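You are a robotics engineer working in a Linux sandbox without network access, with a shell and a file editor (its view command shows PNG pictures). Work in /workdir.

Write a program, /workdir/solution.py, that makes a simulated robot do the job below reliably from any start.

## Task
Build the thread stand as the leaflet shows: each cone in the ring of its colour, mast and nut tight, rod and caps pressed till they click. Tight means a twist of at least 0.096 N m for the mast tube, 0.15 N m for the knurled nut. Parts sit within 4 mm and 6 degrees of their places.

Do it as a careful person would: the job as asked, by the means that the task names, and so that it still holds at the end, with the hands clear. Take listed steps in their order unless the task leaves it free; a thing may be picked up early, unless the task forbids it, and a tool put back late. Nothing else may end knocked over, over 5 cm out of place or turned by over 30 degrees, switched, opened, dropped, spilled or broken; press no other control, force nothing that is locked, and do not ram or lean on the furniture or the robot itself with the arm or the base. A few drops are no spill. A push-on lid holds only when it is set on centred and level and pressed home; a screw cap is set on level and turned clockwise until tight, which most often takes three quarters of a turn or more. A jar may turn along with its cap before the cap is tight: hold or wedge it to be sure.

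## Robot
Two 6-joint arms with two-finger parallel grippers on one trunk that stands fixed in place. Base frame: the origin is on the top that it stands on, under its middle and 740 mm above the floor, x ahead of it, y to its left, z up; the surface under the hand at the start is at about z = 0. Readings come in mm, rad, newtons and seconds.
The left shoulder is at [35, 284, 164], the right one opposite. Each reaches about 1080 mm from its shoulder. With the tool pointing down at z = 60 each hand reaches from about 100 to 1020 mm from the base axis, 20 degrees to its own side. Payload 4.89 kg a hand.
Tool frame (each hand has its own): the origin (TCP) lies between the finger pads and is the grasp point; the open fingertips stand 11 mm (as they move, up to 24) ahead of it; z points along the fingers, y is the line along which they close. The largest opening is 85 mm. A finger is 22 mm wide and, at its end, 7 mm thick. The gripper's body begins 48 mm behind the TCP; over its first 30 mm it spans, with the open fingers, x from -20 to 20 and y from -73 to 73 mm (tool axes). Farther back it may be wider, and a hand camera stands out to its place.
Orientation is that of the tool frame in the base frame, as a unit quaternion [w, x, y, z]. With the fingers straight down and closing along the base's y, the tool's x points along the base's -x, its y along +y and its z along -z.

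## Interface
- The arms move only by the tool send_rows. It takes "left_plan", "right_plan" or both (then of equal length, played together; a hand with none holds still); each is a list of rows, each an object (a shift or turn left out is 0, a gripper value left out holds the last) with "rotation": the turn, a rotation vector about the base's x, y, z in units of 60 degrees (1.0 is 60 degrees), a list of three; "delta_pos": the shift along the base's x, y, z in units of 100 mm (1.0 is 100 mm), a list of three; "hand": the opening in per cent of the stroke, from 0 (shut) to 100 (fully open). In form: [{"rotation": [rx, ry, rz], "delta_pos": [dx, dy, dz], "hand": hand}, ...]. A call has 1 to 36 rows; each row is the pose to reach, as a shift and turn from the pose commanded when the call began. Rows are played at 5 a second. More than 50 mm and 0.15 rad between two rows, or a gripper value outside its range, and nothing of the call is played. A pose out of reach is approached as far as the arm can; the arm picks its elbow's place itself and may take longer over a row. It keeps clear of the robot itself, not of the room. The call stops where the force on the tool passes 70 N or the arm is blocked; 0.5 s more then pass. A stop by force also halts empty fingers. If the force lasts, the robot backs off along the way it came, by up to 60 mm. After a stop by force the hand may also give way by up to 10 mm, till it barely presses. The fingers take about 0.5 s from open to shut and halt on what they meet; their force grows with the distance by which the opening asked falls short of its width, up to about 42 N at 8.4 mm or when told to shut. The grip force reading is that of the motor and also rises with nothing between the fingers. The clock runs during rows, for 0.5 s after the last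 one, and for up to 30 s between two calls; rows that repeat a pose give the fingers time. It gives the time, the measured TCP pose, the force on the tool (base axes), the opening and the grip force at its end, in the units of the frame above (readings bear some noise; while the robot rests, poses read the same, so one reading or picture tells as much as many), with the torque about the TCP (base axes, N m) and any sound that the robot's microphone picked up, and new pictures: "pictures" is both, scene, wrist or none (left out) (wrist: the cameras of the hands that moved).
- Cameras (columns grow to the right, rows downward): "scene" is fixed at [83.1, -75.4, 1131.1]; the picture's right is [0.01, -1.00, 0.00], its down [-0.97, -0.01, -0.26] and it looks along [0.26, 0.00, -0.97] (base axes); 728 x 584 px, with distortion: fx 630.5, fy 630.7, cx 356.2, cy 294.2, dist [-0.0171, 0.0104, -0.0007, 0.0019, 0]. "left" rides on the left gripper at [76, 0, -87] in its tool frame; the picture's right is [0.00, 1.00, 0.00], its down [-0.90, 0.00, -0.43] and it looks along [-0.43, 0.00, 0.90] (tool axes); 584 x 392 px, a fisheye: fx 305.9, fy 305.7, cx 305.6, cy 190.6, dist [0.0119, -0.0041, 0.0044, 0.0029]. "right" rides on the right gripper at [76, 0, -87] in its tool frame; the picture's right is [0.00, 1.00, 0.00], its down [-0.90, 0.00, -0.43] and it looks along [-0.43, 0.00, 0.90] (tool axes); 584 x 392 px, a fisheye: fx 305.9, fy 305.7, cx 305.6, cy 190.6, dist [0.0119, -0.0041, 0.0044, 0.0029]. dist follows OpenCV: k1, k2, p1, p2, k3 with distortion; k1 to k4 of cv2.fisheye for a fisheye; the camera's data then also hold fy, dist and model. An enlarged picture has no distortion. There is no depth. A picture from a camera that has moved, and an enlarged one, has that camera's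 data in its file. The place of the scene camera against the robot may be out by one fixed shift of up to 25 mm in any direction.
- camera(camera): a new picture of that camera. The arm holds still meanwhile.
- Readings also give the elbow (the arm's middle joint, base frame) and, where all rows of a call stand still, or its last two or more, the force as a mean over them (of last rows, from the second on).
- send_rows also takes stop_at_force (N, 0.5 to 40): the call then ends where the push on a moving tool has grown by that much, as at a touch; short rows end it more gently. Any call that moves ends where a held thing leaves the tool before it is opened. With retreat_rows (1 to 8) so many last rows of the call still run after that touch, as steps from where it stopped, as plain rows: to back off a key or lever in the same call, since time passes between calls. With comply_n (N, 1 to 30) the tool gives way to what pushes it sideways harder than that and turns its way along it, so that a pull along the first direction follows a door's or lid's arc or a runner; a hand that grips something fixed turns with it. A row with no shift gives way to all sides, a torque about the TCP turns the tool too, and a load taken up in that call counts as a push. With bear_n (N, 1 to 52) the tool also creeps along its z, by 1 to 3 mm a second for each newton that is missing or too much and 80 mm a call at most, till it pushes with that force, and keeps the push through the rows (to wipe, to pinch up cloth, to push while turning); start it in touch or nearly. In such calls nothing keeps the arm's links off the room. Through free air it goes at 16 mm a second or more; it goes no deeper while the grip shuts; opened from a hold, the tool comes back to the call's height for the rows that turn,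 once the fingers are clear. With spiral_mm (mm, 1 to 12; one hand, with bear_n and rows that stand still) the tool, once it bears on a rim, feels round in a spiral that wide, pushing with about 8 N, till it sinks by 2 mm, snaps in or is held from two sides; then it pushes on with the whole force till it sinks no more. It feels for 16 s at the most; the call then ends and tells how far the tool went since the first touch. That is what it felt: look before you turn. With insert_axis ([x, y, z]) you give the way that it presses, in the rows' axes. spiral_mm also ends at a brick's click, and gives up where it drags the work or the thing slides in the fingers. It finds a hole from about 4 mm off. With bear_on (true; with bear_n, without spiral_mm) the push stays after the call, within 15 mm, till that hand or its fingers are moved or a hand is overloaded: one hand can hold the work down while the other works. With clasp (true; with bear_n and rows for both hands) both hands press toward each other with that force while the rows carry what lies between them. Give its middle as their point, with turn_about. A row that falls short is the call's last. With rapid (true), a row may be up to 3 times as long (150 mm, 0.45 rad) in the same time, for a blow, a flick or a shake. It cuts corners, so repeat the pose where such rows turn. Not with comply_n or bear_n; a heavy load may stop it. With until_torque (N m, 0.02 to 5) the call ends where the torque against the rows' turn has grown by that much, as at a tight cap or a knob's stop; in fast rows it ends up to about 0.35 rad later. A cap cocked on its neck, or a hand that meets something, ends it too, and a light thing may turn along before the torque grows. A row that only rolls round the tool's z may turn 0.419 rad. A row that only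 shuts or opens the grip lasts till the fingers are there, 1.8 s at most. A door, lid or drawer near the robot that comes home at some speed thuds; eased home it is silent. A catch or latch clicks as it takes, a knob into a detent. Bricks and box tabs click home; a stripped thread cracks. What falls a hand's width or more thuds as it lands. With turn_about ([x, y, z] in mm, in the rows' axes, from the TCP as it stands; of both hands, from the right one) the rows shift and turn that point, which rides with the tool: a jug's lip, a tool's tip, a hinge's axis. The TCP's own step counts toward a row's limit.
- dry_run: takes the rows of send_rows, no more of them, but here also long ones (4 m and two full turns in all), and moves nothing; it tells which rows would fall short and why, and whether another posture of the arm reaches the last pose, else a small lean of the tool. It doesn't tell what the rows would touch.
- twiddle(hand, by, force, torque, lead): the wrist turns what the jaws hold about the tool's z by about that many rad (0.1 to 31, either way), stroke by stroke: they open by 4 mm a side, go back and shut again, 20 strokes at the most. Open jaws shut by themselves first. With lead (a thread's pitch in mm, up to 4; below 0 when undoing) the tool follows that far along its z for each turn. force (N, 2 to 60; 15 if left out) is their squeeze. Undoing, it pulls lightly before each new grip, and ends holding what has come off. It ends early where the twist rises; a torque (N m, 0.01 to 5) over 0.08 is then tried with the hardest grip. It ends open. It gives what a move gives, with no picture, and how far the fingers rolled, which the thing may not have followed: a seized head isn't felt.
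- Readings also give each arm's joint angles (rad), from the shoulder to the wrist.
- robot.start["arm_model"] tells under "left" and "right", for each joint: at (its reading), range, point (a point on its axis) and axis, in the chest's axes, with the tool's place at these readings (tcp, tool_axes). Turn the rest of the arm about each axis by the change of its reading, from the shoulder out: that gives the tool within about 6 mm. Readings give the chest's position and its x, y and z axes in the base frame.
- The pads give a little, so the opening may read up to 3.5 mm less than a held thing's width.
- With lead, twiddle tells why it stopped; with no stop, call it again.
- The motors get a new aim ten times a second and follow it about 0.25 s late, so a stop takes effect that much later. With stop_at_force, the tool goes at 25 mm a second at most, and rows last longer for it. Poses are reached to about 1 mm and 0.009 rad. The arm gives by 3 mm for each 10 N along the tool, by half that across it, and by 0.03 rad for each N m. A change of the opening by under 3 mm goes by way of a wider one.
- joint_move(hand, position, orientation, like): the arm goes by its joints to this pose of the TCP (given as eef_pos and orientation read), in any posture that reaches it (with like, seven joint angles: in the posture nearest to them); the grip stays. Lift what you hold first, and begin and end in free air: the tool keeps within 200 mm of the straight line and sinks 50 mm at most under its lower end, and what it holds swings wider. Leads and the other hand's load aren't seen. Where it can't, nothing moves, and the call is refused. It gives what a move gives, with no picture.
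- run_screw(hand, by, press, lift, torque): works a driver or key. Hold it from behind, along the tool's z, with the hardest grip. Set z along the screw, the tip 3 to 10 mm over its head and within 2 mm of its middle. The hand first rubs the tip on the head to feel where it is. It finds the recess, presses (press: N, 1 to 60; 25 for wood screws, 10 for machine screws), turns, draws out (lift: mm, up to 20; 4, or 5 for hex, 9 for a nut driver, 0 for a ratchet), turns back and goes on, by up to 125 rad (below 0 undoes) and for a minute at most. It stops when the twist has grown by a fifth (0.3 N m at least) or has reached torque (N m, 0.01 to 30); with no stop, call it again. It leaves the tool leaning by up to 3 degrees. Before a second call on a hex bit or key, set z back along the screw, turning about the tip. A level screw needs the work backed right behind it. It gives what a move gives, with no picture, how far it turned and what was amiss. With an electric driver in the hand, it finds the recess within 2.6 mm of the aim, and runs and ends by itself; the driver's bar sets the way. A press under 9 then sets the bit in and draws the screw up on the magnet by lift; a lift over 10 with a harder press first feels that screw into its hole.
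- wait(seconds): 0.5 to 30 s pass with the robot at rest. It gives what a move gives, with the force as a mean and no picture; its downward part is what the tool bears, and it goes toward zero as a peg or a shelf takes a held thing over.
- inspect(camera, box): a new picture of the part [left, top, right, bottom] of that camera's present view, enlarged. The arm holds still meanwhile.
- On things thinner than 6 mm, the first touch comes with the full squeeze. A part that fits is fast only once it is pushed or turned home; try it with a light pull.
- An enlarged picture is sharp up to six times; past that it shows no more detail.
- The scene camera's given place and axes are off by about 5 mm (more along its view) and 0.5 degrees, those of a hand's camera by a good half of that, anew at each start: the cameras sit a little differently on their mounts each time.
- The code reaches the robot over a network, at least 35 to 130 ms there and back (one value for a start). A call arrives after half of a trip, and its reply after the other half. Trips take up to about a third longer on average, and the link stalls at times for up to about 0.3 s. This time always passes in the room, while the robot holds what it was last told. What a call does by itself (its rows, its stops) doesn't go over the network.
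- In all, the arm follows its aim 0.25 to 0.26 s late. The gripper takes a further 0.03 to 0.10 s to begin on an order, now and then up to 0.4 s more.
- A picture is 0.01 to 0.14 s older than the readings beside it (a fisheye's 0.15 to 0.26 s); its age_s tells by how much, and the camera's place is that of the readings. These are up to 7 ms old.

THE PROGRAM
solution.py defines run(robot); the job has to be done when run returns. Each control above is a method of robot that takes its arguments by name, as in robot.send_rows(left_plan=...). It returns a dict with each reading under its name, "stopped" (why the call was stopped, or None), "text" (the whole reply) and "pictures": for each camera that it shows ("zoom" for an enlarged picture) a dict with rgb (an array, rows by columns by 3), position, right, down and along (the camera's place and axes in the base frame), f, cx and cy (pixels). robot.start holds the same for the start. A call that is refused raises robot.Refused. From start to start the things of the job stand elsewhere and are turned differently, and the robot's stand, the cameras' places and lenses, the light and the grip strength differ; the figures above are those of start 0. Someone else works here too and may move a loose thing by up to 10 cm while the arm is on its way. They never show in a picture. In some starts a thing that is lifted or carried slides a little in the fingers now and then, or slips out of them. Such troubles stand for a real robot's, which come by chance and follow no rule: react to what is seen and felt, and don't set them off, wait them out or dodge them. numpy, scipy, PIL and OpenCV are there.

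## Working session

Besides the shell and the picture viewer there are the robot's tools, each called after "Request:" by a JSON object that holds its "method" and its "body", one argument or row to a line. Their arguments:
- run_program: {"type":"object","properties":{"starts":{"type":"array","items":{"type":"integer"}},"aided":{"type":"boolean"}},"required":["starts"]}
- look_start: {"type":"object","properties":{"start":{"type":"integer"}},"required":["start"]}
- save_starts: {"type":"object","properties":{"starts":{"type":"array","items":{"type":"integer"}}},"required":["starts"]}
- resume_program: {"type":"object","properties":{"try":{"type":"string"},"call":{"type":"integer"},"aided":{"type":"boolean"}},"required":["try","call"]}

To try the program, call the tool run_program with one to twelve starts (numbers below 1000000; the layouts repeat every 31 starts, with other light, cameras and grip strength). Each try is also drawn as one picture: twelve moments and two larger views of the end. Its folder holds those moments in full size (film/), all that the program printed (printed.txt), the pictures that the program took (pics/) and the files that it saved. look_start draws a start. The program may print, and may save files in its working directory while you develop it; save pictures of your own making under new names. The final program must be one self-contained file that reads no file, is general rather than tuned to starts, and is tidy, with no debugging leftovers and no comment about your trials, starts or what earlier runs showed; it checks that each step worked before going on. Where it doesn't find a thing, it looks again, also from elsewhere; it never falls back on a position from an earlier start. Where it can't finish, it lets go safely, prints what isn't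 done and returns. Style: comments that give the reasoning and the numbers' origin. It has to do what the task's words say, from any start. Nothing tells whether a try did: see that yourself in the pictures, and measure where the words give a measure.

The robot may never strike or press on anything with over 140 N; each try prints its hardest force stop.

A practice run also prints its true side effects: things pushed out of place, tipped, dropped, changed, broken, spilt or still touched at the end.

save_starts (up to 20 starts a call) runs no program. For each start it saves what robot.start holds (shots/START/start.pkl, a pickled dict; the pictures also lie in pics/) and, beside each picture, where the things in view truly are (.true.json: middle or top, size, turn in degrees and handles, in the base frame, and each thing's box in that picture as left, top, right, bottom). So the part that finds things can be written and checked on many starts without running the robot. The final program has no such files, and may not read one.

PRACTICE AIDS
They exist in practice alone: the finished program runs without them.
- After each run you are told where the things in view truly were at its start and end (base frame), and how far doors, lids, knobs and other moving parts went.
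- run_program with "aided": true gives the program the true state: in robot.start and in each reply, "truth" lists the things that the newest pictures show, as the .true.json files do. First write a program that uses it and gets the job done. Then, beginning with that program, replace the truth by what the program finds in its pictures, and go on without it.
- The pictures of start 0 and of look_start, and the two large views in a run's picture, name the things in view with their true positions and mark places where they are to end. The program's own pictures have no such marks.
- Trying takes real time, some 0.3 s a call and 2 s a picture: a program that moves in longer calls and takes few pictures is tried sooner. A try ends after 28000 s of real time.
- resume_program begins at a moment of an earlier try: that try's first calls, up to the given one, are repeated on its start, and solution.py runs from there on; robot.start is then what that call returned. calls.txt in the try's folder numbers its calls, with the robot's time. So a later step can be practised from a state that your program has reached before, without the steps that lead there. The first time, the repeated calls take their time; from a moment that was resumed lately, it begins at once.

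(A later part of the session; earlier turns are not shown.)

```bash
cd /workdir && cat dev/p/p0_head* dev/p/p2a_shapes* dev/p/p2b_bench*
```

```text
"""Build the thread stand in the leaflet's order.

Mast, four pads, four holders, four cones, four caps, rod, guide, nut.

The hand cameras are calibrated on the rings of the base and then survey the
table. Each part is found again from close by, gripped, measured in the fingers
and fed onto its pin with a light touch; depth, clicks, twist and a last picture
tell whether it sits. Lengths are in mm and angles in rad, in the base frame
unless a comment says otherwise.
"""
import itertools
import re
from collections import namedtuple

import cv2
import numpy as np
from scipy import ndimage
from scipy.spatial import ConvexHull
from scipy.spatial.transform import Rotation


class Trouble(Exception):
    """A step did not work; the caller may try again in another way."""


# --------------------------------------------------------------------- geometry

UP = np.array([0.0, 0.0, 1.0])
FINGERS_DOWN = np.diag([-1.0, 1.0, -1.0])


def norm(v):
    return np.sqrt(np.einsum('...i,...i', v, v))


def unit(v):
    v = np.asarray(v, float)
    return v / np.maximum(norm(v), 1e-12)[..., None]


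def rotation(vector):
    return Rotation.from_rotvec(vector).as_matrix()


def turn_of(matrix):
    return Rotation.from_matrix(matrix).as_rotvec()


def about(axis, angle):
    """Rotation(s) about x, y or z (axis 0, 1 or 2)."""
    return rotation(np.multiply.outer(angle, np.eye(3)[axis]))


def angle_between(a, b):
    return np.arctan2(norm(np.cross(a, b)), np.einsum('...i,...i', a, b))


def swing(a, b):
    """The shortest rotation that takes direction a to direction b."""
    axis = np.cross(a, b)
    if norm(axis) < 1e-9:
        axis = np.cross(a, np.eye(3)[np.argmin(np.abs(a))])
    return rotation(unit(axis) * angle_between(a, b))


def wrap(angle, period=2 * np.pi):
    return (angle + period / 2) % period - period / 2


def frame(position=(0, 0, 0), axes=np.eye(3)):
    """4 x 4 pose(s) from position(s) and axes."""
    position, axes = np.asarray(position, float), np.asarray(axes)
    pose = np.zeros(np.broadcast_shapes(position.shape[:-1], axes.shape[:-2]) + (4, 4))
    pose[..., :3, :3], pose[..., :3, 3], pose[..., 3, 3] = axes, position, 1
    return pose


def shifted(pose, shift):
    return frame(pose[..., :3, 3] + shift, pose[..., :3, :3])


def turned_about(pose, point, axes):
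    return frame(point, axes) @ shifted(pose, -point)


def carry(pose, points):
    """Points given in a pose's own frame, in the frame that the pose is given in."""
    return points @ np.swapaxes(pose[..., :3, :3], -1, -2) + pose[..., None, :3, 3]


def blend(a, b, fractions):
    """Poses on the straight way from a to b."""
    fractions = np.asarray(fractions, float)[:, None]
    turn = turn_of(b[:3, :3] @ a[:3, :3].T)
    return frame(a[:3, 3] + fractions * (b[:3, 3] - a[:3, 3]), rotation(fractions * turn) @ a[:3, :3])


def circle(count):
    """Unit vectors evenly round the z axis."""
    angles = np.arange(count) * 2 * np.pi / count
    return np.stack([np.cos(angles), np.sin(angles), 0 * angles], -1)


# ------------------------------------------------------------------- the things
# All sizes were measured in calibrated close-ups, to about 0.3 mm for the parts
# and 5 mm for the furniture. A part's own frame has z along its axis, from its foot.

Edges = namedtuple('Edges', 'points normals lengths outer paint')


def turned(profile):
    """Corners of a convex piece turned from a profile of (radius, height)."""
    ring = circle(4 * int(4 + max(profile)[0] / 4))
    return np.concatenate([radius * ring + UP * height for radius, height in profile])


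def all_round(corners, count):
    return [corners @ about(2, 2 * np.pi * k / count).T for k in range(count)]


class Shape:
    """What a thing looks like: convex pieces, and circles drawn on them, sampled along their edges.

    `painted` lists the pieces that have the thing's telling colour. `circles` holds
    (centre, radius, +1 facing up or -1 down, +1 if that colour is inside or -1 outside).
    """

    girth_doubt = 1e-4

    def __init__(self, pieces, circles, painted):
        self.planes, self.painted, rows = [], list(painted), []
        for index, corners in enumerate(pieces):
            hull = ConvexHull(corners)
            self.planes.append(np.unique(hull.equations.round(7), axis=0))
            for (face, corner), other in np.ndenumerate(hull.neighbors):
                normals = hull.equations[[face, other], :3]
                if face < other and normals[0] @ normals[1] < 0.9999:
                    a, b = corners[np.delete(hull.simplices[face], corner)]
                    count = int(norm(b - a) / 4) + 1
                    rows += [(*(a + (k + 0.5) / count * (b - a)), *((b - a) / count), *normals.ravel(), index, 0)
                             for k in range(count)]
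        for centre, radius, facing, paint in circles:
            ring = circle(int(16 + radius))
            rows += [(*(centre + radius * out), *np.cross(UP, out) * 2 * np.pi * radius / len(ring),
                      *UP * facing, *UP * facing, -1, paint) for out in ring]
        self.points, self.steps, self.face, self.other_face, rest = np.split(np.array(rows), (3, 6, 9, 12), 1)
        self.piece, self.paint = rest.astype(int).T
        self.sharp = ((self.face * self.other_face).sum(1) < 0.75) | (self.piece < 0)
        self.middle = (self.points.min(0) + self.points.max(0)) / 2 * UP
        self.span = norm(self.points - self.middle).max()

    def edges(self, view, pose):
        """The edges that the view should show of the thing at a pose.

        `normals` stand square to the edge and to the line of sight, `lengths` are foreshortened, `outer`
        marks the silhouette. `paint` is +1 where the colour ends along the normal, -1 where it begins.
        """
        sight = (view.eye - pose[:3, 3]) @ pose[:3, :3] - self.points
        front, other_front = (self.face * sight).sum(1) > 0, (self.other_face * sight).sum(1) > 0
        use = (front != other_front) | (front & self.sharp)
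        rim, points, sight, piece = (front != other_front)[use], self.points[use], unit(sight[use]), self.piece[use]
        shown, outer, on_paint = np.ones_like(rim), rim.copy(), np.zeros_like(rim)
        for index, planes in enumerate(self.planes):
            slopes = sight @ planes[:, :3].T
            cuts = -(points @ planes[:, :3].T + planes[:, 3] + 0.02) / np.where(slopes == 0, 1e-9, slopes)
            enter, leave = np.where(slopes < 0, cuts, -np.inf).max(1), np.where(slopes < 0, np.inf, cuts).min(1)
            crossed = (enter < leave) & (piece != index)
            shown &= ~(crossed & (leave > 0.1))
            outer &= ~crossed
            on_paint |= crossed & (index in self.painted)
        normals = np.cross(self.steps[use], sight)
        normals *= np.where(rim & ((normals * (self.face + self.other_face)[use]).sum(1) < 0), -1, 1)[:, None]
        paint = rim * (np.isin(piece, self.painted).astype(int) - on_paint) + self.paint[use]
        edges = Edges(carry(pose, points), unit(normals) @ pose[:3, :3].T, norm(normals), outer, paint)
        return pick_edges(edges, shown)


def pick_edges(edges, which):
    return Edges(*(column[which] for column in edges))


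class Kind(Shape):
    """A sort of part: turned sections (the first `coloured` of them in its colour), a bore, ribs or wire arms.

    `fallen` lists the tilts, other than upright, at which it comes to rest.
    """

    def __init__(self, name, colour, sections, bore, fallen, coloured=9, ribs=(), arms=()):
        self.name, self.colour, self.bore, self.fallen = name, colour, bore, fallen
        self.height = max(height for section in sections for _, height in section)
        self.sections = list(sections)
        self.wires = [(a + UP * 8, b + UP * 8) for a, b in arms]
        self.period = np.pi / 4 if ribs else np.pi / 2 if arms else None
        pieces = [turned(section) for section in sections]
        circles = [(UP * self.height, bore, 1, 0), (UP * 0, bore, -1, 0)] if bore else []
        if ribs:
            pieces += all_round(np.array([(r, y, z) for r, z in ribs for y in (-1.1, 1.1)]
                                         + [(7, y, z) for _, z in (ribs[0], ribs[-1]) for y in (-1.1, 1.1)]), 8)
            self.sections.append(ribs)
        painted = range(len(pieces))[:coloured + 8 * bool(ribs)]
        for root, eye in self.wires:
            wire = turned([(1.2, 0), (1.2, norm(eye - root) - 5)]) @ swing(UP, unit(eye - root)).T + root
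            pieces += [wire, turned([(5.6, -0.4), (5.6, 0.4)]) + eye]
            circles += [(eye + UP * 0.4 * facing, 3.2, facing, 0) for facing in (1, -1)]
        super().__init__(pieces, circles, painted)
        self.radius = max(radius for section in self.sections for radius, _ in section)
        self.sprawl = norm(self.points[:, :2]).max()
        self.girth_doubt = 0.3 / self.sprawl
        self.sparse = self.points[np.unique(np.rint(self.points / 10), axis=0, return_index=True)[1]]
        self.spot = UP * np.mean([height for section in sections[:coloured or 9] for _, height in section])

    def resting(self, place, tilt=0.0, heading=0.0):
        """Its pose with its middle over a place on a level surface."""
        axes = about(2, heading) @ about(1, tilt)
        return frame(place - axes @ self.middle * [1, 1, 0] - UP * (self.points @ axes[2]).min(), axes)


SPINDLES = 48.0 * np.array([[1, 1, 0], [-1, 1, 0], [-1, -1, 0], [1, -1, 0]])
BASE_TOP, RING_TOP, STUD_TOP, SPINDLE_TOP = 16.0, 16.4, 30.0, 142.0
RING_RADII = 31.0, 37.8
COLOURS = 'red', 'teal', 'yellow', 'purple'

MAST = Kind('mast', None, [[(9.5, 122), (9.5, 148), (9.15, 150)], [(6, 0), (6, 122)]], 4.1, [1.55], coloured=0)
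PAD = Kind('pad', 'white', [[(27, 0), (28, 1), (28, 11), (27, 12)]], 3.8, [1.57])
HOLDER = Kind('holder', 'black', [[(21, 0), (21, 3)], [(8, 3), (8, 38)]], 3.8, [1.75, 3.14],
              ribs=[(21, 3), (21, 11), (16.8, 34), (13, 38)])
CONES = {colour: Kind(colour + ' cone', colour, [[(25, 4), (28, 7), (21.5, 88), (17, 92)], [(28, 0), (28, 4)],
                                                  [(11.7, 92), (11.7, 100)]], 6.0, [1.65], coloured=1)
         for colour in COLOURS}
CAP = Kind('cap', 'white', [[(18, 0), (18, 3)], [(9, 3), (9, 17.2), (7.5, 18.7)]], 0.0, [2.13, 3.14])
ROD = Kind('rod', None, [[(4, 0), (4, 93)], [(7, 93), (7, 96)], [(3, 96), (3, 121), (2, 122)]], 0.0, [1.54],
           coloured=0)
GUIDE = Kind('guide', None, [[(12, 0), (13, 1), (13, 15), (12, 16)]], 3.6, [], coloured=0,
             arms=[(12.5 * unit(eye), eye) for eye in SPINDLES])
NUT = Kind('nut', 'yellow', [[(13.1, 0), (13.9, 0.8), (13.9, 13.2), (13.1, 14)]], 3.3, [1.57])
BASE = Shape([turned([(3, BASE_TOP), (3, SPINDLE_TOP - 1.5), (1.6, SPINDLE_TOP)]) + place for place in SPINDLES],
             [(place + UP * RING_TOP, radius, 1, paint)
              for place in SPINDLES for radius, paint in zip(RING_RADII, (-1, 1))], [])
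SPINDLE_TIP = Shape([turned([(3, -14), (3, -1.5), (1.6, 0)])], [], [])
RINGS = SPINDLES[:, None] + np.mean(RING_RADII) * circle(24) + UP * (RING_TOP + 1)

ORDER = [MAST] + 4 * [PAD] + 4 * [HOLDER] + list(CONES.values()) + 4 * [CAP] + [ROD, GUIDE, NUT]

# Heights over the table: the top of the pin (or tube) that takes a part, the
# part's foot where it first meets resistance, and its foot when it is home.
Seat = namedtuple('Seat', 'pin touch home')
SEATS = {MAST: Seat(STUD_TOP, 21.0, BASE_TOP), PAD: Seat(SPINDLE_TOP, BASE_TOP, BASE_TOP),
         **{kind: Seat(SPINDLE_TOP, 28.0, 28.0) for kind in (HOLDER, *CONES.values())},
         CAP: Seat(SPINDLE_TOP, 130.0, 128.4), ROD: Seat(166.0, 142.0, 141.0),
         GUIDE: Seat(263.0, 237.0, 237.0), NUT: Seat(263.0, 259.0, 253.0)}


class Part:
    """A part at a pose; its merit tells how well the pictures bore that out."""

    def __init__(self, kind, pose, merit=1.0):
        self.kind, self.pose, self.merit = kind, pose, merit
        self.middle, self.points = carry(pose, kind.middle)[0], carry(pose, kind.sparse)
        rods = [(UP * section[0][1], UP * section[-1][1], max(section)[0]) for section in kind.sections]
        for root, eye in kind.wires:
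            rods += [(root, eye, 1.5), (eye - UP, eye + UP, 6)]
        self.solids = [Solid.rod(*carry(pose, np.array([a, b])), radius) for a, b, radius in rods]

    def distance(self, points):
        return min(solid.distance(points).min() for solid in self.solids)


class Stand:
    """The base and what is on its pins. A place is the number of a spindle, or CENTRE."""

    CENTRE, HALF = 4, 92.0

    def __init__(self, pose):
        self.pose = pose
        self.colours = None  # of the rings, spindle by spindle
        self.on_pins = []  # (kind, place)

    def at(self, place, height):
        return self.pose @ frame(np.vstack([SPINDLES, 0 * UP])[place] + UP * height)

    def part(self, kind, place):
        return Part(kind, self.at(place, SEATS[kind].home))

    def free_places(self, kind):
        if kind in CONES.values():
            places = [self.colours.index(kind.colour)]
        else:
            places = range(4) if SEATS[kind].pin == SPINDLE_TOP else [self.CENTRE]
        return [place for place in places if (kind, place) not in self.on_pins]

    def top(self):
        return max([SPINDLE_TOP] + [SEATS[kind].home + kind.height for kind, _ in self.on_pins])

    def plate(self):
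        return Solid(self.at(self.CENTRE, BASE_TOP / 2), (self.HALF, self.HALF, BASE_TOP / 2))

    def uprights(self):
        solids = [Solid.rod(self.at(place, BASE_TOP)[:3, 3], self.at(place, top)[:3, 3], radius)
                  for place, (top, radius) in enumerate(4 * [(SPINDLE_TOP, 2.9)] + [(STUD_TOP, 4)])]
        return solids + [solid for entry in self.on_pins for solid in self.part(*entry).solids]


TRAY_TOP = 8.0


class Bench:
    """The table with its trays, blocks, leaflet and walls, placed by the point between the trays."""

    TRAY_HALF, TRAY_ASIDE = 144.0, 290.0
    BLOCKS = {'mast': (100.0, -395.0), 'rod': (100.0, -325.0)}
    BLOCK_RADIUS, BLOCK_TOP = 20.0, 38.0

    def __init__(self, middle):
        self.middle = np.array([*middle, 0.0])

    def _box(self, low, high):
        return Solid.box(self.middle + low, self.middle + high)

    def block(self, name):
        return self.middle + [*self.BLOCKS[name], TRAY_TOP]

    def surfaces(self):
        trays = [self._box((-self.TRAY_HALF, y - self.TRAY_HALF, -50), (self.TRAY_HALF, y + self.TRAY_HALF, TRAY_TOP))
                 for y in (self.TRAY_ASIDE, -self.TRAY_ASIDE)]
        return trays + [self._box((-2000, -2000, -500), (2000, 2000, 0))]

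    def furniture(self):
        blocks = [Solid.rod(self.block(name), self.block(name) + UP * (self.BLOCK_TOP - TRAY_TOP),
                            self.BLOCK_RADIUS + 1) for name in self.BLOCKS]
        leaflet = Solid(frame(self.middle + [252, 0, 125], about(1, 0.53)), (14, 216, 156))
        walls = [self._box((378, -2000, 0), (900, 2000, 2000)), self._box((-2000, -1200, 0), (900, -725, 2000)),
                 self._box((0, 690, 0), (900, 1500, 450)), self._box((230, -216, 0), (372, 216, 110))]
        # The camera pole is part of the robot's own mount, between the arms.
        pole = [Solid.rod((-25, 0, 0), (-25, 0, 80), 58), Solid.box((-140, -35, 70), (62, 35, 116)),
                Solid.rod((-35, 0, 110), (-420, 0, 1150), 30)]
        return blocks + [leaflet] + walls + pole

    def level(self, points):
        """Height of the surface under the points."""
        local = np.abs(points[..., :2] - self.middle[:2])
        return TRAY_TOP * (np.abs(local - [0, self.TRAY_ASIDE]) < self.TRAY_HALF).all(-1)

    def even(self, place, radius):
        return np.ptp(self.level(place + radius * circle(16))) == 0

    def holds(self, points, margin=0.0):
        """Whether points are over the open table: not beyond its edges, not under the leaflet."""
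        x, y = np.moveaxis(points[..., :2] - self.middle[:2], -1, 0)
        on_table = (x > -420 + margin) & (x < 372 - margin) & (y > -720 + margin) & (y < 670 - margin)
        return on_table & ((x < 168 - margin) | (np.abs(y) > 211 + margin))
```

```bash
cd /workdir && cat dev/p/p3a_view* dev/p/p3b_fit* dev/p/p4_find*
```

```text
# --------------------------------------------------------------------- pictures

def level_grid(middle, half, cell, z):
    xs, ys = [centre + np.arange(-reach, reach + cell / 2, cell) for centre, reach in zip(middle, half)]
    return np.stack(np.broadcast_arrays(xs[:, None], ys, float(z)), -1)


class View:
    """One picture of a hand camera, with the camera's place and what the arms hide."""

    def __init__(self, picture, correction, balls):
        self.rgb = np.asarray(picture['rgb'], np.uint8)
        self.size = np.array(self.rgb.shape[1::-1])
        self.focal = np.array([picture['f'], picture.get('fy', picture['f'])], float)
        self.centre = np.array([picture['cx'], picture['cy']], float)
        self.fisheye = list(picture['dist']) if picture.get('model') == 'fisheye' else None
        axes = np.array([picture['right'], picture['down'], picture['along']], float).T
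        self.given = frame(picture['position'], rotation(turn_of(axes)))
        self.balls = balls
        self.correct(correction)

    def correct(self, correction):
        """Apply the mount's error: a shift and a turn in the camera's own axes."""
        pose = self.given @ frame(correction[:3], rotation(correction[3:]))
        self.eye, self.axes = pose[:3, 3], pose[:3, :3]

    def _bend(self, angle):
        return np.polyval(self.fisheye[::-1] + [1], angle ** 2)

    def project(self, points):
        local = (np.asarray(points, float) - self.eye) @ self.axes
        if self.fisheye is None:
            return self.centre + self.focal * local[..., :2] / np.maximum(local[..., 2:], 1)
        angle = np.arctan2(norm(local[..., :2]), local[..., 2])
        return self.centre + self.focal * unit(local[..., :2]) * (angle * self._bend(angle))[..., None]

    def rays(self, pixels):
        flat = (np.asarray(pixels, float) - self.centre) / self.focal
        if self.fisheye is not None:
            angle = norm(flat)
            for _ in range(3):
                angle = norm(flat) / self._bend(angle)
            flat = unit(flat) * np.tan(angle)[..., None]
        return unit(np.concatenate([flat, np.ones_like(flat[..., :1])], -1)) @ self.axes.T

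    def on_level(self, pixels, z):
        """Where the pixels' rays meet the level z."""
        rays = self.rays(pixels)
        return self.eye + rays * (z - self.eye[2]) / np.minimum(rays[..., 2:], -1e-3)

    def scale(self, point):
        """Pixels per mm at a point."""
        return self.focal[0] / norm(point - self.eye)

    def sees(self, points, border=3):
        pixels = self.project(points)
        inside = ((pixels > border) & (pixels < self.size - 1 - border)).all(-1)
        inside[inside] = ~behind(self.balls, self.eye, points[inside])
        return inside

    def sample(self, pixels):
        """Colours between the pixels."""
        pixels = np.clip(pixels, 0, self.size - 1.001)
        x, y = np.moveaxis(pixels.astype(int), -1, 0)
        across, down = np.moveaxis(pixels % 1, -1, 0)[..., None].astype(np.float32)
        upper, lower = [(1 - across) * self.rgb[row, x] + across * self.rgb[row, x + 1] for row in (y, y + 1)]
        return (1 - down) * upper + down * lower

    def colours(self, points):
        return self.sample(self.project(points))

    def plan(self, middle, half, cell, z):
        """The level z as a map, rows along x and columns along y: its points, their colours, which are in sight."""
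        grid = level_grid(middle, half, cell, z)
        every = max(1, int(8 / cell))
        seen = cv2.resize(self.sees(grid[::every, ::every]).astype(np.float32), grid.shape[1::-1])
        return grid, self.colours(grid), seen > 0.99


# ------------------------------------------------------ fitting shapes to pictures

# Weights of log red, green and blue that set each colour off from the wood and
# the grey trays. Differences of logs do not depend on exposure or colour cast.
TELLING = {'white': (-0.5, 0, 1.5), 'black': (0, -1, 0), 'red': (1, -1, 0), 'teal': (-1, 1, 0),
           'purple': (0.5, -1.5, 1), 'yellow': (0, 1, -1)}


def log_colours(rgb):
    return np.log(np.asarray(rgb, np.float32) + 12)  # the offset tames the grain in the dark


def likeness(rgb, colour):
    """Grows with the likeness to a colour; for 'ring', to any strong colour."""
    if colour == 'ring':
        return np.minimum(norm(np.diff(log_colours(rgb))), 0.7)
    return log_colours(rgb) @ np.float32(TELLING[colour])


def colour_name(rgb):
    """Name a colour by its red-green and yellow-blue balance; wood lies near (0.2, 0.35)."""
    red, green, blue = log_colours(rgb)
    reddish, yellowish = red - green, green - blue
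    if reddish < -0.3:
        return 'teal'
    if yellowish < -0.22 and reddish > 0.1:
        return 'purple'
    if reddish > 0.42 and yellowish < 1.15 * reddish:
        return 'red'
    if yellowish > 0.42 + 0.9 * max(reddish, 0):
        return 'yellow'
    return 'wood' if reddish + yellowish > 0.4 else 'grey'


def edge_peaks(view, edges, reach, colour=None):
    """Places (mm along the normals) and contrasts of the picture's edges near the model's.

    With a colour, only edges at which that colour ends as in the model count.
    """
    spacing = max(0.5 / view.scale(edges.points[0]), reach / 12)
    count = int(reach / spacing) + 5
    offsets = np.arange(-count, count + 1) * spacing
    pixels = view.project(edges.points)
    steps = view.project(edges.points + edges.normals) - pixels
    colours = view.sample(pixels[:, None] + offsets[:, None] * steps[:, None])
    if colour:
        contrast = -4 * ndimage.gaussian_filter1d(likeness(colours, colour) * edges.paint[:, None], 1.6, 1, order=1)
    else:
        slopes = ndimage.gaussian_filter1d(colours, 1.6, 1, order=1)
        contrast = 4 * norm(slopes) / norm(colours.mean(1) + 30)[:, None]
    before, here, after = contrast[:, :-2], contrast[:, 1:-1], contrast[:, 2:]
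    peak = (here > before) & (here >= after) & (here > 0)
    between = peak * (after - before) / np.maximum(4 * here - 2 * before - 2 * after, 1e-9)
    return offsets[1:-1] + spacing * between, here * peak


def fit(shape, views, pose, reaches, prior, doubt, colour=None, calibrate=None, solids=()):
    """Move a pose until the shape's edges lie on those of the pictures.

    Edges are sought within each of the `reaches` in turn. The pose is drawn
    towards `prior`; `doubt` gives that pose's uncertainty along and about its
    own axes. The girth is left a little free, or 0.1 mm of error in it would pass for
    some mm of distance. With `calibrate`, a hand's camera correction is fitted as well.
    """
    firmness = 1 / np.r_[doubt, shape.girth_doubt, [5.0] * 3, [0.01] * 3][:13 if calibrate else 7]
    for reach in reaches:
        middle, axes, batches = carry(pose, shape.middle)[0], prior[:3, :3], []
        for view in views:
            edges = shape.edges(view, pose)
            whole = edges.lengths[edges.paint != 0].sum() if colour else edges.lengths.sum()
            edges = pick_edges(edges, view.sees(edges.points) & ((edges.paint != 0) | (not colour))
                               & ~hidden_by(solids, view.eye, edges.points))
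            if len(edges.points) < 4:
                continue
            swelling = ((edges.points - middle) @ pose[:3, :2] * (edges.normals @ pose[:3, :2])).sum(1)
            slopes = [edges.normals @ axes, np.cross(edges.points - middle, edges.normals) @ axes, swelling[:, None]]
            if calibrate:
                slopes += [-edges.normals @ view.axes, np.cross(view.eye - edges.points, edges.normals) @ view.axes]
            places, contrasts = edge_peaks(view, edges, reach, colour)
            # Errors of neighbouring samples go together: a picture counts as 40 measurements.
            noise = 0.08 + 0.3 / view.scale(middle) + reach / 25
            batches.append((np.hstack(slopes), places, contrasts ** 2 / (contrasts ** 2 + (0.3 if colour else 0.1) ** 2),
                            40 * edges.lengths / whole / noise ** 2, noise))
        astray = np.r_[(middle - carry(prior, shape.middle)[0]) @ axes, turn_of(pose[:3, :3] @ axes.T) @ axes,
                       0, calibrate.correction if calibrate else []]
        step = np.zeros(len(firmness))
        for width in reach * np.array([0.6, 0.45, 0.3]):
            normal, pull = np.diag(firmness ** 2), -firmness ** 2 * astray
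            for slopes, places, strengths, weights, noise in batches:
                merits = strengths / (1 + ((places - (slopes @ step)[:, None]) / max(width, 2 * noise)) ** 2) ** 2
                best = np.arange(len(places)), merits.argmax(1)
                weighted = slopes.T * weights * merits[best]
                normal, pull = normal + weighted @ slopes, pull + weighted @ places[best]
            step = np.linalg.solve(normal, pull)
        pose = frame(middle + axes @ step[:3], rotation(axes @ step[3:6])) @ shifted(pose, -middle)
        if calibrate:
            calibrate.correction = calibrate.correction + step[7:]
            for view in views:
                view.correct(calibrate.correction)
    return pose


def hidden_by(solids, eye, points):
    """Which points lie behind one of the solids."""
    hidden = np.zeros(len(points), bool)
    for solid in solids:
        hidden |= solid.cuts(points + 3 * unit(eye - points), eye)
    return hidden


def support(shape, view, pose, solids=()):
    """The share of the edges in sight that the picture bears out, and the share that is in sight."""
    edges = shape.edges(view, pose)
    weights = edges.lengths * np.where(edges.outer, 1, 0.3)
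    seen = view.sees(edges.points) & ~hidden_by(solids, view.eye, edges.points)
    if seen.sum() < 4:
        return 0.0, 0.0
    slack = 0.35 + 0.7 / view.scale(edges.points[0])
    places, contrasts = edge_peaks(view, pick_edges(edges, seen), 2 * slack)
    found = (np.clip(contrasts / 0.04 - 0.6, 0, 1) * np.clip(1.5 - np.abs(places) / slack, 0, 1)).max(1)
    return weights[seen] @ found / weights[seen].sum(), weights[seen].sum() / weights.sum()


def outline_match(kind, view, pose):
    """The share of the coloured outline that lies within 2 mm of one in the picture."""
    edges = kind.edges(view, pose)
    edges = pick_edges(edges, (edges.paint != 0) & view.sees(edges.points))
    if len(edges.points) < 4:
        return 0.0
    places, contrasts = edge_peaks(view, edges, 4, kind.colour)
    return np.average((np.minimum(contrasts / 0.2, 1) * np.clip(1.5 - np.abs(places) / 2, 0, 1)).max(1),
                      weights=edges.lengths)


# --------------------------------------------------------------- finding things

def find_bench(views):
    """Place the bench by its two grey trays, which are far less red than the wood round them."""
    cell = 3.0
    local = level_grid((0, 0), (174, 465), cell, 0)[..., :2]
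    outside = (np.abs(np.abs(local) - [0, Bench.TRAY_ASIDE]) - (Bench.TRAY_HALF - 4)).max(-1)  # a 4 mm wooden rim
    pattern = (np.clip(outside / cell, -1, 1) * (np.abs(outside) < 24)).astype(np.float32)
    pattern[pattern > 0] *= -pattern[pattern < 0].sum() / pattern[pattern > 0].sum()
    score = 0
    for view in views:
        grid, colours, seen = view.plan((390, 0), (390, 900), cell, TRAY_TOP)
        warmth = log_colours(colours) @ [2, 0, -1]
        sides = np.clip((warmth - np.percentile(warmth[seen], (8, 70)).mean()) / 0.2, -1, 1) * seen
        score = score + cv2.filter2D(sides, -1, pattern, borderType=cv2.BORDER_CONSTANT) / np.abs(pattern).sum()
    return Bench(grid.reshape(-1, 3)[np.argmax(score), :2]) if score.max() > 0.4 else None


def spots(view, kind):
    """Pixels at the middle of spots of the kind's colour and size, the clearest first."""
    zoom = min(1.0, 0.4 / view.scale(view.on_level(view.size / 2, kind.spot[2])))
    scale = zoom * view.scale(view.on_level(view.size / 2, kind.spot[2]))
    small = likeness(cv2.resize(view.rgb, None, fx=zoom, fy=zoom, interpolation=cv2.INTER_AREA), kind.colour)
    inside, outside = [cv2.GaussianBlur(small, (0, 0), share * kind.radius * scale) for share in (0.5, 0.15)]
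    around = [ndimage.shift(outside, way[:2] * (min(kind.span, 2.1 * kind.radius) + 8) * scale, order=0, mode='nearest') for way in circle(10)]
    contrast = inside - np.sort(around, 0)[-4]  # a neighbour may fill three of the ten directions
    peaks = (contrast == ndimage.maximum_filter(contrast, int(1.5 * kind.radius * scale))) & (contrast > 0.17)
    return (np.argwhere(peaks)[np.argsort(-contrast[peaks]), ::-1] + 0.5) / zoom - 0.5


def sweep(shape, view, seeds, reach):
    """Slide each seed pose over the table to where the picture's edges run as the shape's do; the best first."""
    level = np.median(shape.edges(view, seeds[0]).points[:, 2])
    places = np.array([carry(seed, shape.middle)[0, :2] for seed in seeds])
    room = int(shape.span) + 30
    grid, colours, seen = view.plan((places.min(0) + places.max(0)) / 2, np.ptp(places, axis=0) / 2 + reach + room,
                                    1.0, level)
    # Directions are doubled, so that the two senses of an edge count alike.
    along_x, along_y = np.gradient(cv2.GaussianBlur(log_colours(colours), (0, 0), 0.7), axis=(0, 1))
    field = ((along_x + 1j * along_y) ** 2).sum(-1)
    field *= seen / (np.abs(field) + 0.003)
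    field = cv2.GaussianBlur(np.dstack([field.real, field.imag]).astype(np.float32), (0, 0), 0.8)
    found = []
    for seed, place in zip(seeds, places):
        edges = shape.edges(view, seed)
        points, beside = [view.on_level(view.project(edges.points + out), level)[:, :2] for out in (0, edges.normals)]
        doubled = (unit(beside - points) @ [1, 1j]) ** 2 * edges.lengths / edges.lengths.sum()
        pattern = np.zeros((2 * room + 1, 2 * room + 1, 2), np.float32)
        np.add.at(pattern, tuple(np.clip(np.rint(points - place).astype(int) + room, 0, 2 * room).T),
                  np.c_[doubled.real, doubled.imag])
        x, y = np.maximum(np.rint(place - grid[0, 0, :2] - reach - room).astype(int), 0)
        scores = cv2.matchTemplate(field[x:, y:][:2 * (reach + room), :2 * (reach + room)], pattern, cv2.TM_CCORR)
        i, j = np.unravel_index(np.argmax(scores), scores.shape)
        found.append((scores.max(), shifted(seed, np.r_[grid[x + i + room, y + j + room, :2] - place, 0])))
    return [pose for score, pose in sorted(found, key=lambda entry: -entry[0]) if score > 0.12]


def fit_base(views, pose, solids, reach, calibrate=None):
    """The base's pose from its rings and spindles, and the least support that one of the views gives it."""
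    prior = frame(pose[:3, 3] * [1, 1, 0], about(2, np.arctan2(pose[1, 0], pose[0, 0])))
    doubt = (50, 50, 5, 0.003, 0.003, 1) if calibrate else (50, 50, 1, 0.005, 0.005, 1)
    pose = fit(BASE, views, prior, np.geomspace(reach, 3, 4), prior, doubt, 'ring', calibrate, solids)
    pose = fit(BASE, views, pose, (2, 1.5, 1, 0.7), prior, doubt, None, calibrate, solids)
    return pose, min(borne_out * (in_sight > 0.08) for borne_out, in_sight in
                     (support(BASE, view, pose, solids) for view in views))


def ring_colours(view, pose):
    """The order of the four colours round the base that fits the picture best."""
    seen = view.sees(carry(pose, RINGS))
    names = [[colour_name(rgb) for rgb in ring[shown]] for ring, shown in zip(view.colours(carry(pose, RINGS)), seen)]
    return max(itertools.permutations(COLOURS),
               key=lambda order: sum(np.sqrt(ring.count(colour)) for ring, colour in zip(names, order)))


def loose_doubt(kind, pose, bench):
    """A loose part may lie anywhere, but its height and tilt are known, unless it lies or spans an edge."""
    upward = np.abs(pose[2, :3])
    play = 0.6 if upward[2] > 0.99 and bench.even(pose[:3, 3], kind.sprawl + 10) else 3.0
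    return np.r_[1 / (upward / play + 0.02), 1 / ((1 - upward) * kind.sprawl / play + 1)]


def close_fit(kind, views, pose, prior, doubt, solids=()):
    """The last, fine part of a fit. Ribs and wires, 2 mm thick, catch only from near: they get several starts."""
    reaches = (1.3, 1.3) if kind.wires else (3, 2, 1.3)
    spins = np.arange(-2, 3) * 3.3 / kind.sprawl * (0.5 if kind.wires else 1) if kind.period else [0.0]
    options = [(fit(kind, views, pose @ spun, reaches, prior @ spun, doubt, solids=solids), prior @ spun)
               for spun in frame(axes=about(2, spins))]
    pose, prior = max(options, key=lambda option: len(options) > 1 and support(kind, views[-1], option[0])[0])
    return fit(kind, views, pose, (1.3, 0.8, 0.6), prior, doubt, solids=solids)


def has_colour(kind, view, pose):
    edges = kind.edges(view, pose)
    edges = pick_edges(edges, (edges.paint > 0) & view.sees(edges.points))
    if len(edges.points) < 4:
        return not kind.colour
    inside, outside = [view.colours(edges.points + out * edges.normals) for out in (-2.5, 2.5)]
    name = colour_name(np.median(inside, 0))
    right = name in ('grey', 'wood') if kind.colour in ('black', 'white') else name == kind.colour
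    return right and np.median(likeness(inside, kind.colour) - likeness(outside, kind.colour)) > 0.08


def find_kind(kind, view, bench, solids, fallen=False):
    """The parts of a kind that a view shows; `fallen` also looks for ones that are not upright."""
    found = []

    def judge(pose, prior):
        pose = close_fit(kind, [view], pose, prior, loose_doubt(kind, prior, bench))
        borne_out, in_sight = support(kind, view, pose, solids)
        lowest = carry(pose, kind.points)[:, 2].min()
        if borne_out > 0.6 and in_sight > 0.55 and -9 < lowest < BASE_TOP + 18 and has_colour(kind, view, pose):
            # Seen from one side, a flat part also fits fairly well when tilted: upright has the benefit.
            found.append(Part(kind, pose, borne_out * in_sight ** 0.3 - 0.07 * (pose[2, 2] < 0.995)))
        return borne_out

    def settle_on(pixel, tilts, headings):
        """Judge the two resting poses that, drawn to a spot's outline, match it best."""
        options = []
        for tilt, heading in itertools.product(tilts, headings):
            spot = carry(kind.resting(0 * UP, tilt, heading), kind.spot)[0]
            level = bench.level(view.on_level(pixel, spot[2]))
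            prior = kind.resting(view.on_level(pixel, level + spot[2]) - spot, tilt, heading)
            pose = fit(kind, [view], prior, kind.span * np.array([0.5, 0.3, 0.15, 0.1]), prior,
                       loose_doubt(kind, prior, bench), kind.colour)
            options.append((outline_match(kind, view, pose), pose, prior))
        options.sort(key=lambda option: -option[0])
        return max([judge(pose, prior) for match, pose, prior in options[:2] if match > 0.5], default=0.0)

    def sweep_twice(seeds, reach, turns):
        for rough in sweep(kind, view, seeds, reach)[:4]:
            for pose in sweep(kind, view, turned_about(rough, carry(rough, kind.middle)[0], about(2, turns)), 12)[:1]:
                if judge(pose, pose) > 0.85:
                    return

    if not kind.colour:  # bare metal mirrors its surroundings and is known by its edges alone
        if kind is not GUIDE and view.sees(bench.block(kind.name)[None] + UP * kind.height)[0]:
            sweep_twice([kind.resting(bench.block(kind.name))], 110 if fallen else 25, [0.0])
        if kind is GUIDE or (fallen and not found):
            centre = view.on_level(view.size / 2, TRAY_TOP / 2)
            sweep_twice([kind.resting(centre, sum(kind.fallen), heading)
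                         for heading in np.arange(0, kind.period or 2 * np.pi, 0.06)],
                        min(280, int(0.55 * view.size[0] / view.scale(centre))), np.linspace(-0.06, 0.06, 9))
        return distinct(found)[:1]
    headings = np.arange(10) * np.pi / 5
    for pixel in spots(view, kind):
        place = view.on_level(pixel, kind.spot[2] / 2)
        names = map(colour_name, view.colours(place + 0.6 * kind.radius * circle(8)))
        if not (bench.holds(place, -20) and view.sees(place[None])[0]) or (
                kind.colour in COLOURS and kind.colour not in names):
            continue
        best = settle_on(pixel, [0.0], [0.0])
        if 0.4 < best < 0.85:  # it may lean on an edge
            best = max(best, settle_on(pixel, [0.3], headings))
        if best < 0.75 and (fallen or kind in CONES.values()):
            settle_on(pixel, kind.fallen, headings)
    return found


def distinct(parts):
    """Of parts that claim the same place, keep the best."""
    kept = []
    for part in sorted(parts, key=lambda part: -part.merit):
        if all(norm(part.middle - other.middle) > 0.7 * (part.kind.radius + other.kind.radius)
               and other.distance(part.middle) > 0 for other in kept):
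            kept.append(part)
    return kept


def best_fit(kind, views, starts, doubt, solids=(), good=0.88):
    """Fit from one start after the other until the views bear the result out well."""
    best = Part(kind, starts[0], 0.0)
    for start in starts:
        pose = close_fit(kind, views, start, start, doubt, solids)
        supports = [support(kind, view, pose, solids)[0] for view in views]
        merit = (min(supports) + np.mean(supports)) / 2
        if merit > best.merit + 0.02:
            best = Part(kind, pose, merit)
        if best.merit > good:
            break
    return best
```

```bash
cd /workdir && cat dev/p/p5_hand* dev/p/p6_cell*
```

```text
# ------------------------------------------------------------------ moving a hand

ROW_SHIFT, ROW_TURN = 48.0, 0.145  # just under the limits of one row
# First joint's angle of an arm that waits: usually outward; else its shoulder may cover a part.
BERTHS = -1.0, -2.7, 0.0, 0.9


class Hand:
    """One arm: its readings, the pose last commanded, its camera and what it holds."""

    def __init__(self, robot, readings, name):
        self.robot, self.readings, self.name = robot, readings, name
        self.side = 1 if name == 'left' else -1
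        self.other = None
        self.aim = self.pose
        self.correction = np.zeros(6)
        self.lens = robot.start['pictures'][name]
        self.mount = np.linalg.inv(self.pose) @ View(self.lens, self.correction, None).given
        self.calibrated = False
        self.held = None  # the kind of part in the fingers
        self.hold = None  # its pose in the tool frame
        self.width = 0.0  # the opening at which the fingers closed on it
        self.slipped_at = None
        self.sounds = []
        self.at_rest = True
        self.berth = BERTHS[0]
        self.barred = []  # joint angles that the robot would not go to

    @property
    def pose(self):
        w, x, y, z = self.readings[self.name + '_orientation']
        return frame(self.readings[self.name + '_eef_pos'], Rotation.from_quat([x, y, z, w]).as_matrix())

    @property
    def joints(self):
        return np.delete(self.readings[self.name + '_joint angles'], 2)  # the third reading is a dummy

    @property
    def opening(self):
        return float(np.clip(self.readings[self.name + '_grip_width'], 0, WIDEST))

    @property
    def force(self):
        return np.array(self.readings[self.name + '_ft_force'], float)

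    @property
    def load(self):
        return self.held and np.pad(carry(self.hold, self.held.sparse), ((0, 0), (0, 1)))

    @property
    def foot(self):
        """Where the held part's foot is."""
        return (self.pose @ self.hold)[:3, 3]

    def solids(self, pose):
        """This arm, with its tool at a pose, as an obstacle for the other one."""
        links = arm_links(self.side, joints_for(self.side, pose[None])[0])[1]
        grip, camera = carry(pose, np.array([[0, 0, -45.0], [40, 0, -90]]))
        return ([Solid.rod(a[0], b[0], radius + 20, rounded=True) for a, b, radius in links.values()]
                + [Solid.rod(grip, camera, 85, rounded=True)] + pedestal(self.side))

    def _call(self, control, **arguments):
        try:
            reply = getattr(self.robot, control)(**arguments)
        except self.robot.Refused as refusal:
            raise Trouble(f'{control} was refused ({refusal})') from None
        self.readings.update({key: value for key, value in reply.items() if key.startswith(('left_', 'right_'))})
        self.sounds += re.findall('[a-z]+', str(reply.get('heard') or ''))
        return reply

    def _rows(self, poses):
        turns = turn_of(poses[:, :3, :3] @ self.aim[:3, :3].T)
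        for before, turn in zip(turns, turns[1:]):
            if norm(turn - before) > np.pi:  # past half a turn
                turn *= 1 - 2 * np.pi / norm(turn)
        shifts = poses[:, :3, 3] - self.aim[:3, 3]
        return [{'rotation': (turn * 3 / np.pi).tolist(), 'delta_pos': (shift / 100).tolist()}
                for turn, shift in zip(turns, shifts)]

    def _check_grip(self):
        if self.held and self.opening < self.width / 2:
            name, self.held, self.slipped_at = self.held.name, None, self.pose[:3, 3]
            raise Trouble(f'the {name} slipped out of the fingers')

    def may_play(self, poses):
        """Ask the robot, which keeps clear of its own body by a model of its own."""
        rows = self._rows(poses)[::-(len(poses) // 37 + 1)][::-1]
        return 'fall short' not in self._call('dry_run', **{self.name + '_plan': rows[-36:]})['text']

    def play(self, poses, opening=None, **options):
        """Play one row for each pose. Returns why it stopped, or None."""
        self.at_rest = False
        while len(poses):
            rows = self._rows(poses[:36])
            # A call ends before its rotation vectors come near half a turn or drift apart.
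            turns = np.array([[0, 0, 0]] + [row['rotation'] for row in rows]) * np.pi / 3
            unfit = (norm(turns[1:]) > 2.9) | (norm(np.diff(turns, axis=0)) > 0.1499)
            rows = rows[:max(1, np.argmax(unfit))] if unfit.any() else rows
            if opening is not None:
                rows[0]['hand'] = float(np.clip(100 * opening / WIDEST, 0, 100))
            reply = self._call('send_rows', **{self.name + '_plan': rows}, **options)
            stopped = reply['stopped']
            self.aim = self._stopped_at(poses[:len(rows)], stopped) if stopped else poses[len(rows) - 1]
            if 'out of reach' in reply['text'] and not stopped:
                self.barred.append(joints_for(self.side, self.aim[None])[0][0])
                self.aim = self.pose
                raise Trouble(f'the {self.name} arm fell short of a pose')
            self._check_grip()
            if stopped:
                return stopped
            poses = poses[len(rows):]
        return None

    def rest(self):
        """Wait until the arm has stopped creeping; a picture is older than the pose that comes with it."""
        for _ in range(0 if self.at_rest else 5):
            before = self.pose[:3, 3]
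            self._call('wait', seconds=0.5)
            self._check_grip()
            if norm(self.pose[:3, 3] - before) < 0.25:
                break
        if not self.at_rest and norm(self.force) < 3:
            # The arm sticks some 0.5 mm off its command, so one reading
            # only nudges the book-keeping of that command.
            far_off = norm(self.pose[:3, 3] - self.aim[:3, 3]) > 3
            self.aim = blend(self.aim, self.pose, [1.0 if far_off else 0.35])[0]
        self.at_rest = True

    def _stopped_at(self, poses, stopped):
        """After a stop the command lies on the rows' line or at the measured pose, as the reply says."""
        if "row's line" not in stopped:
            return self.pose
        corners = np.concatenate([self.aim[None], poses])
        line = np.concatenate([blend(a, b, np.linspace(0, 1, 25)) for a, b in zip(corners, corners[1:])])
        return line[np.argmin(norm(line[:, :3, 3] - self.pose[:3, 3]))]

    def line(self, goal, step=ROW_SHIFT, **options):
        """Go straight to a pose in rows of at most `step`."""
        count = max(1, norm(goal[:3, 3] - self.aim[:3, 3]) / step,
                    norm(turn_of(goal[:3, :3] @ self.aim[:3, :3].T)) / ROW_TURN)
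        return self.play(blend(self.aim, goal, np.linspace(0, 1, int(np.ceil(count)) + 1)[1:]), **options)

    def shift(self, shift, **options):
        return self.line(shifted(self.aim, shift), **options)

    def set_opening(self, opening):
        return self.play(self.aim[None], opening=opening)

    def twiddle(self, **options):
        reply = self._call('twiddle', hand=self.name, **options)
        self.aim, self.at_rest = self.pose, False
        return reply

    def view_from(self, pose):
        """The camera's geometry with the tool at a pose."""
        view = View(self.lens, self.correction, None)
        view.given = pose @ self.mount
        view.correct(self.correction)
        return view

    def picture(self, points=None):
        """A new picture: whole, or enlarged to just hold the points."""
        self.rest()
        if points is None:
            picture = self._call('camera', camera=self.name)['pictures'][self.name]
        else:
            view = self.view_from(self.pose)
            pixels = view.project(points)
            low = np.clip(pixels.min(0), 0, view.size - 40)
            high = np.clip(pixels.max(0), low + 40, view.size)
            box = [int(edge) for edge in (*low, *high)]
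            picture = self._call('inspect', camera=self.name, box=box)['pictures']['zoom']
        balls = np.concatenate([arm_balls(hand.side, hand.pose, hand.opening) for hand in (self, self.other)])
        return View(picture, self.correction, balls)

    def pose_in(self, view):
        """The tool's pose when the picture was taken; the camera's data have more digits than the readings."""
        return view.given @ np.linalg.inv(self.mount)


def joint_path(side, corners):
    """Closely spaced tool poses through the corner poses, each leg straight in the joints."""
    joints, reachable = joints_for(side, np.array(corners))
    if not reachable[1:].all():
        return None
    legs = [np.linspace(a, b, int(np.abs(b - a).max() / 0.012) + 2)[1:] for a, b in zip(joints, joints[1:])]
    return arm_links(side, np.concatenate([joints[:1]] + legs))[0]


def as_rows(path, step):
    """Thin a closely spaced path out to rows, with shorter ones at its two ends."""
    shifts = norm(np.diff(path[:, :3, 3], axis=0)) / step
    turns = norm(turn_of(path[1:, :3, :3] @ np.swapaxes(path[:-1, :3, :3], 1, 2))) / (0.9 * ROW_TURN)
    length = np.r_[0, np.cumsum(np.maximum(shifts, turns) + 1e-9)]
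    weights = np.r_[0.5, np.ones(max(0, int(np.ceil(length[-1] - 1.3)))), 0.6, 0.2]
    places = np.interp(np.cumsum(weights) / weights.sum() * length[-1], length, np.arange(len(path)))
    starts = np.minimum(places.astype(int), len(path) - 2)
    return np.array([blend(path[i], path[i + 1], [place - i])[0] for i, place in zip(starts, places)])


# ------------------------------------------------------- both arms in their room

OVER_ALL = 108.0  # the top of the tallest loose part, a cone on a tray


def with_margin(points, margin):
    """Points all round the given ones, to frame them in a picture."""
    return (points[:, None] + margin * np.concatenate([circle(8), [UP, -UP]])).reshape(-1, 3)


class Cell:
    """Moves the hands about the room without touching anything, and points their cameras."""

    def __init__(self, robot):
        readings = dict(robot.start)
        self.left, self.right = self.hands = [Hand(robot, readings, name) for name in ('left', 'right')]
        self.left.other, self.right.other = self.right, self.left
        self.bench = None
        self.stand = None
        self.parts = []  # the loose ones
        self.setbacks = 0  # failed attempts at the present step
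        self.random = np.random.default_rng(0)

    def variety(self, count):
        """Random costs that grow with the setbacks, so that a choice that failed is not just repeated."""
        return self.random.uniform(0, 12 * self.setbacks, count)

    def surfaces(self):
        return self.bench.surfaces() + ([self.stand.plate()] if self.stand else [])

    def obstacles(self, without=None):
        return (self.bench.furniture() + (self.stand.uprights() if self.stand else [])
                + [solid for part in self.parts if part is not without for solid in part.solids])

    @staticmethod
    def heel_gaps(hand, headings, solids):
        """The upper arm's lower end swings round the pedestal so low that it can brush a standing cone."""
        heels = SHOULDER + np.einsum('nij,kj->nki', about(2, -headings), [(0, -120, 0), (0, -155, 0)])
        return gap(heels * [1, hand.side, 1], np.full(2, 90.0), solids)

    def swing_range(self, hand):
        """How far the first joint can go either way before the heel nears a loose part."""
        limits = []
        for way in (-1, 1):
            headings = hand.joints[0] + way * np.arange(0, 4, 0.03)
            gaps = self.heel_gaps(hand, headings, [solid for part in self.parts for solid in part.solids])
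            limits.append(headings[np.argmax(np.r_[gaps[:-1] < min(0, gaps[0]), True])])
        return limits

    def room(self, hand, poses, opening, solids, load=None, floor=-np.inf):
        """The free space round arm and hand at each pose; -inf where the arm cannot get."""
        low, high = self.swing_range(hand)
        headings = joints_for(hand.side, poses)[0][:, 0]
        return np.where((low < headings) & (headings < high),
                        clearance(hand.side, poses, opening, solids, load, floor), -np.inf)

    def travel(self, hand, goal, opening=None):
        """Go to a pose in free air: directly if that is clear, else over the top."""
        solids = self.surfaces() + self.obstacles() + hand.other.solids(hand.other.pose)
        widths = {hand.opening, hand.opening if opening is None else opening}
        start, best = hand.aim, None
        ends = np.array([start, goal])

        def margins(poses):
            """Free space, and height over the loose parts: someone may have moved one unseen."""
            return np.array([np.min([self.room(hand, poses, width, solids, hand.load) for width in widths], 0),
                             lowest(poses, hand.opening, hand.load) - OVER_ALL])

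        def raised(pose, height):
            return shifted(pose, UP * max(0.0, height - pose[2, 3]))

        def routes():
            yield [start, goal]
            for height in max(start[2, 3], goal[2, 3]) + np.array([0, 50, 110, 180, 260]):
                yield [start, raised(start, height), raised(goal, height), goal]
            joints = joints_for(hand.side, ends)[0]
            for tipped in (0.12, 0.25):  # a stretched arm cannot rise straight, but can tip back
                yield [start, *arm_links(hand.side, joints - [0, tipped, 0, 0, 0, 0])[0], goal]
            for lift, elbow in ((0.0, 1.6), (-0.3, 1.7), (-0.1, 1.2), (-0.6, 1.7), (0.3, 1.3)):
                joints[:, 1:5] = lift, elbow, lift + elbow, np.pi / 2
                for rise in (0, 80):
                    yield [start, shifted(start, UP * rise), *arm_links(hand.side, joints)[0],
                           shifted(goal, UP * rise), goal]
            for _ in range(0 if best else 40):
                steps = self.random.uniform((-40, -40, 0), (40, 40, 90), (2, 3))
                via = self.random.uniform((0, -0.3, 1.2, 1.2, 1.3, -1), (1, 0.4, 1.8, 1.9, 1.8, 1), (1, 6))
                yield [start, shifted(start, steps[0]), *arm_links(hand.side, via)[0], shifted(goal, steps[1]), goal]

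        at_ends = margins(ends)
        if at_ends[0, 1] < 0:
            raise Trouble(f'no room for the {hand.name} hand at its goal')
        for corners in routes():
            path = joint_path(hand.side, corners)
            if path is None:
                continue
            # Rows cut corners a little: 22 mm are kept free, except close to a narrower end.
            tested = path[1::2]
            wanted = np.full((2, len(tested)), 22.0)
            for end, there in zip(ends, np.maximum(at_ends.T, -OVER_ALL)):
                away = norm(tested[:, :3, 3] - end[:3, 3]) + 30 * norm(turn_of(tested[:, :3, :3] @ end[:3, :3].T))
                wanted = np.minimum(wanted, there[:, None] - 2 + np.outer((0.1, 0.6), np.maximum(away - 15, 0)))
            have = margins(tested)
            lack = (wanted - have).max()
            if have[0].min() < min(6.0, at_ends[0].min() - 1.5, at_ends[0].min() / 2) or (best and lack > best[0]):
                continue
            rows = as_rows(path, 40.0 if hand.held else ROW_SHIFT)
            if hand.may_play(rows):
                best = lack, rows
                if lack <= 0:
                    break
        if best is None:
            raise Trouble(f'no free way for the {hand.name} hand')
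        stopped = hand.play(best[1], opening)
        if stopped:
            raise Trouble(f'the {hand.name} hand was stopped on its way ({stopped})')

    def park_pose(self, hand):
        """Folded up and swung as far towards its berth as walls and parts allow."""
        headings = np.clip(np.arange(0.9, hand.berth - 0.05, -0.1), *np.add(self.swing_range(hand), (0.03, -0.03)))
        poses = arm_links(hand.side, np.array([[heading, lift, 1.35 - lift, 1.35, np.pi / 2, 0.0]
                                               for heading in headings for lift in (-0.25, -0.5)]))[0]
        room = np.minimum(clearance(hand.side, poses, WIDEST, self.bench.furniture()), 25).reshape(-1, 2)
        first = np.argmax(room.max(1))
        last = first + np.argmax(np.r_[room[first + 1:].max(1) < 25, True])
        return poses[2 * last + np.argmax(room[last])]

    def park(self, hand):
        pose = self.park_pose(hand)
        if norm(hand.aim[:3, 3] - pose[:3, 3]) > 20:
            self.travel(hand, pose)

    def parked(self, hand):
        return hand.solids(self.park_pose(hand))

    def effort(self, hand, poses):
        """About how many rows it takes the hand to get to each pose."""
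        roll = np.abs(joints_for(hand.side, poses)[0] - hand.joints) @ [0.3, 0, 0, 0.3, 0.3, 1]
        return norm(np.c_[(poses[:, :3, 3] - hand.aim[:3, 3]) / ROW_SHIFT, roll / ROW_TURN]) + self.variety(len(poses))

    def viewpoints(self, hand, points, distance, slant, bearing):
        """Tool poses from which the camera has a free sight of the points, the best first.

        The line of sight should be `slant` off the vertical, heading for `bearing` if one is given.
        """
        heading, lean, aside, farther = np.array(list(itertools.product(
            np.arange(24) * np.pi / 12, slant + np.array([0, -0.2, 0.2, 0.4, 0.6]), (0, -0.35, 0.35), (1, 1.3)))).T
        axes = about(2, heading) @ about(0, aside)
        sight = np.einsum('nij,nj->ni', axes, about(1, -lean) @ -UP)
        # The target is put 14 degrees above the picture's middle, where no finger
        # is in the way; that line is 0.2 rad off the tool's axis.
        axes = axes @ about(1, 0.2 - lean) @ FINGERS_DOWN
        eyes = (points.min(0) + points.max(0)) / 2 - sight * (distance * farther)[:, None]
        poses = frame(eyes - axes @ hand.mount[:3, 3], axes)
        cost = self.effort(hand, poses) + 40 * (farther - 1) + 10 * np.abs(aside)
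        if bearing is None:
            cost += 80 * np.abs(angle_between(sight, -UP) - slant)
        else:
            cost += 120 * angle_between(sight, about(2, bearing) @ about(1, -slant) @ -UP)
        things = self.obstacles()
        free = self.room(hand, poses, WIDEST, things + hand.other.solids(hand.other.pose), hand.load, OVER_ALL) > 22
        things = [solid for solid in things if solid.distance(points).min() > 0.5]
        points = points[::len(points) // 40 + 1]
        others = arm_balls(hand.other.side, hand.other.pose, hand.other.opening)
        order, best = [i for i in np.argsort(cost) if free[i]], np.inf
        for i in order:
            if cost[i] > best + 10:
                cost[i] += 200
                continue
            hidden = behind(np.concatenate([arm_balls(hand.side, poses[i], WIDEST), others]), eyes[i], points)
            cost[i] += 200 * (hidden | hidden_by(things, eyes[i], points)).mean()
            best = min(best, cost[i])
        return poses[sorted(order, key=lambda i: cost[i])]

    def look_at(self, hand, points, margin, distance, slant=0.0, bearing=None, also=()):
        """Take the camera to a viewpoint for the points, and picture them and those in `also`, with a margin."""
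        for pose in self.viewpoints(hand, points, distance, slant, bearing)[:5]:
            before = hand.aim
            try:
                self.travel(hand, pose, None if hand.held else WIDEST)
            except Trouble:
                if hand.aim is before:  # no way there: try the next
                    continue
                raise
            return hand.picture(with_margin(np.vstack([points, *also]), margin))
        raise Trouble(f'the {hand.name} camera finds no viewpoint')
```

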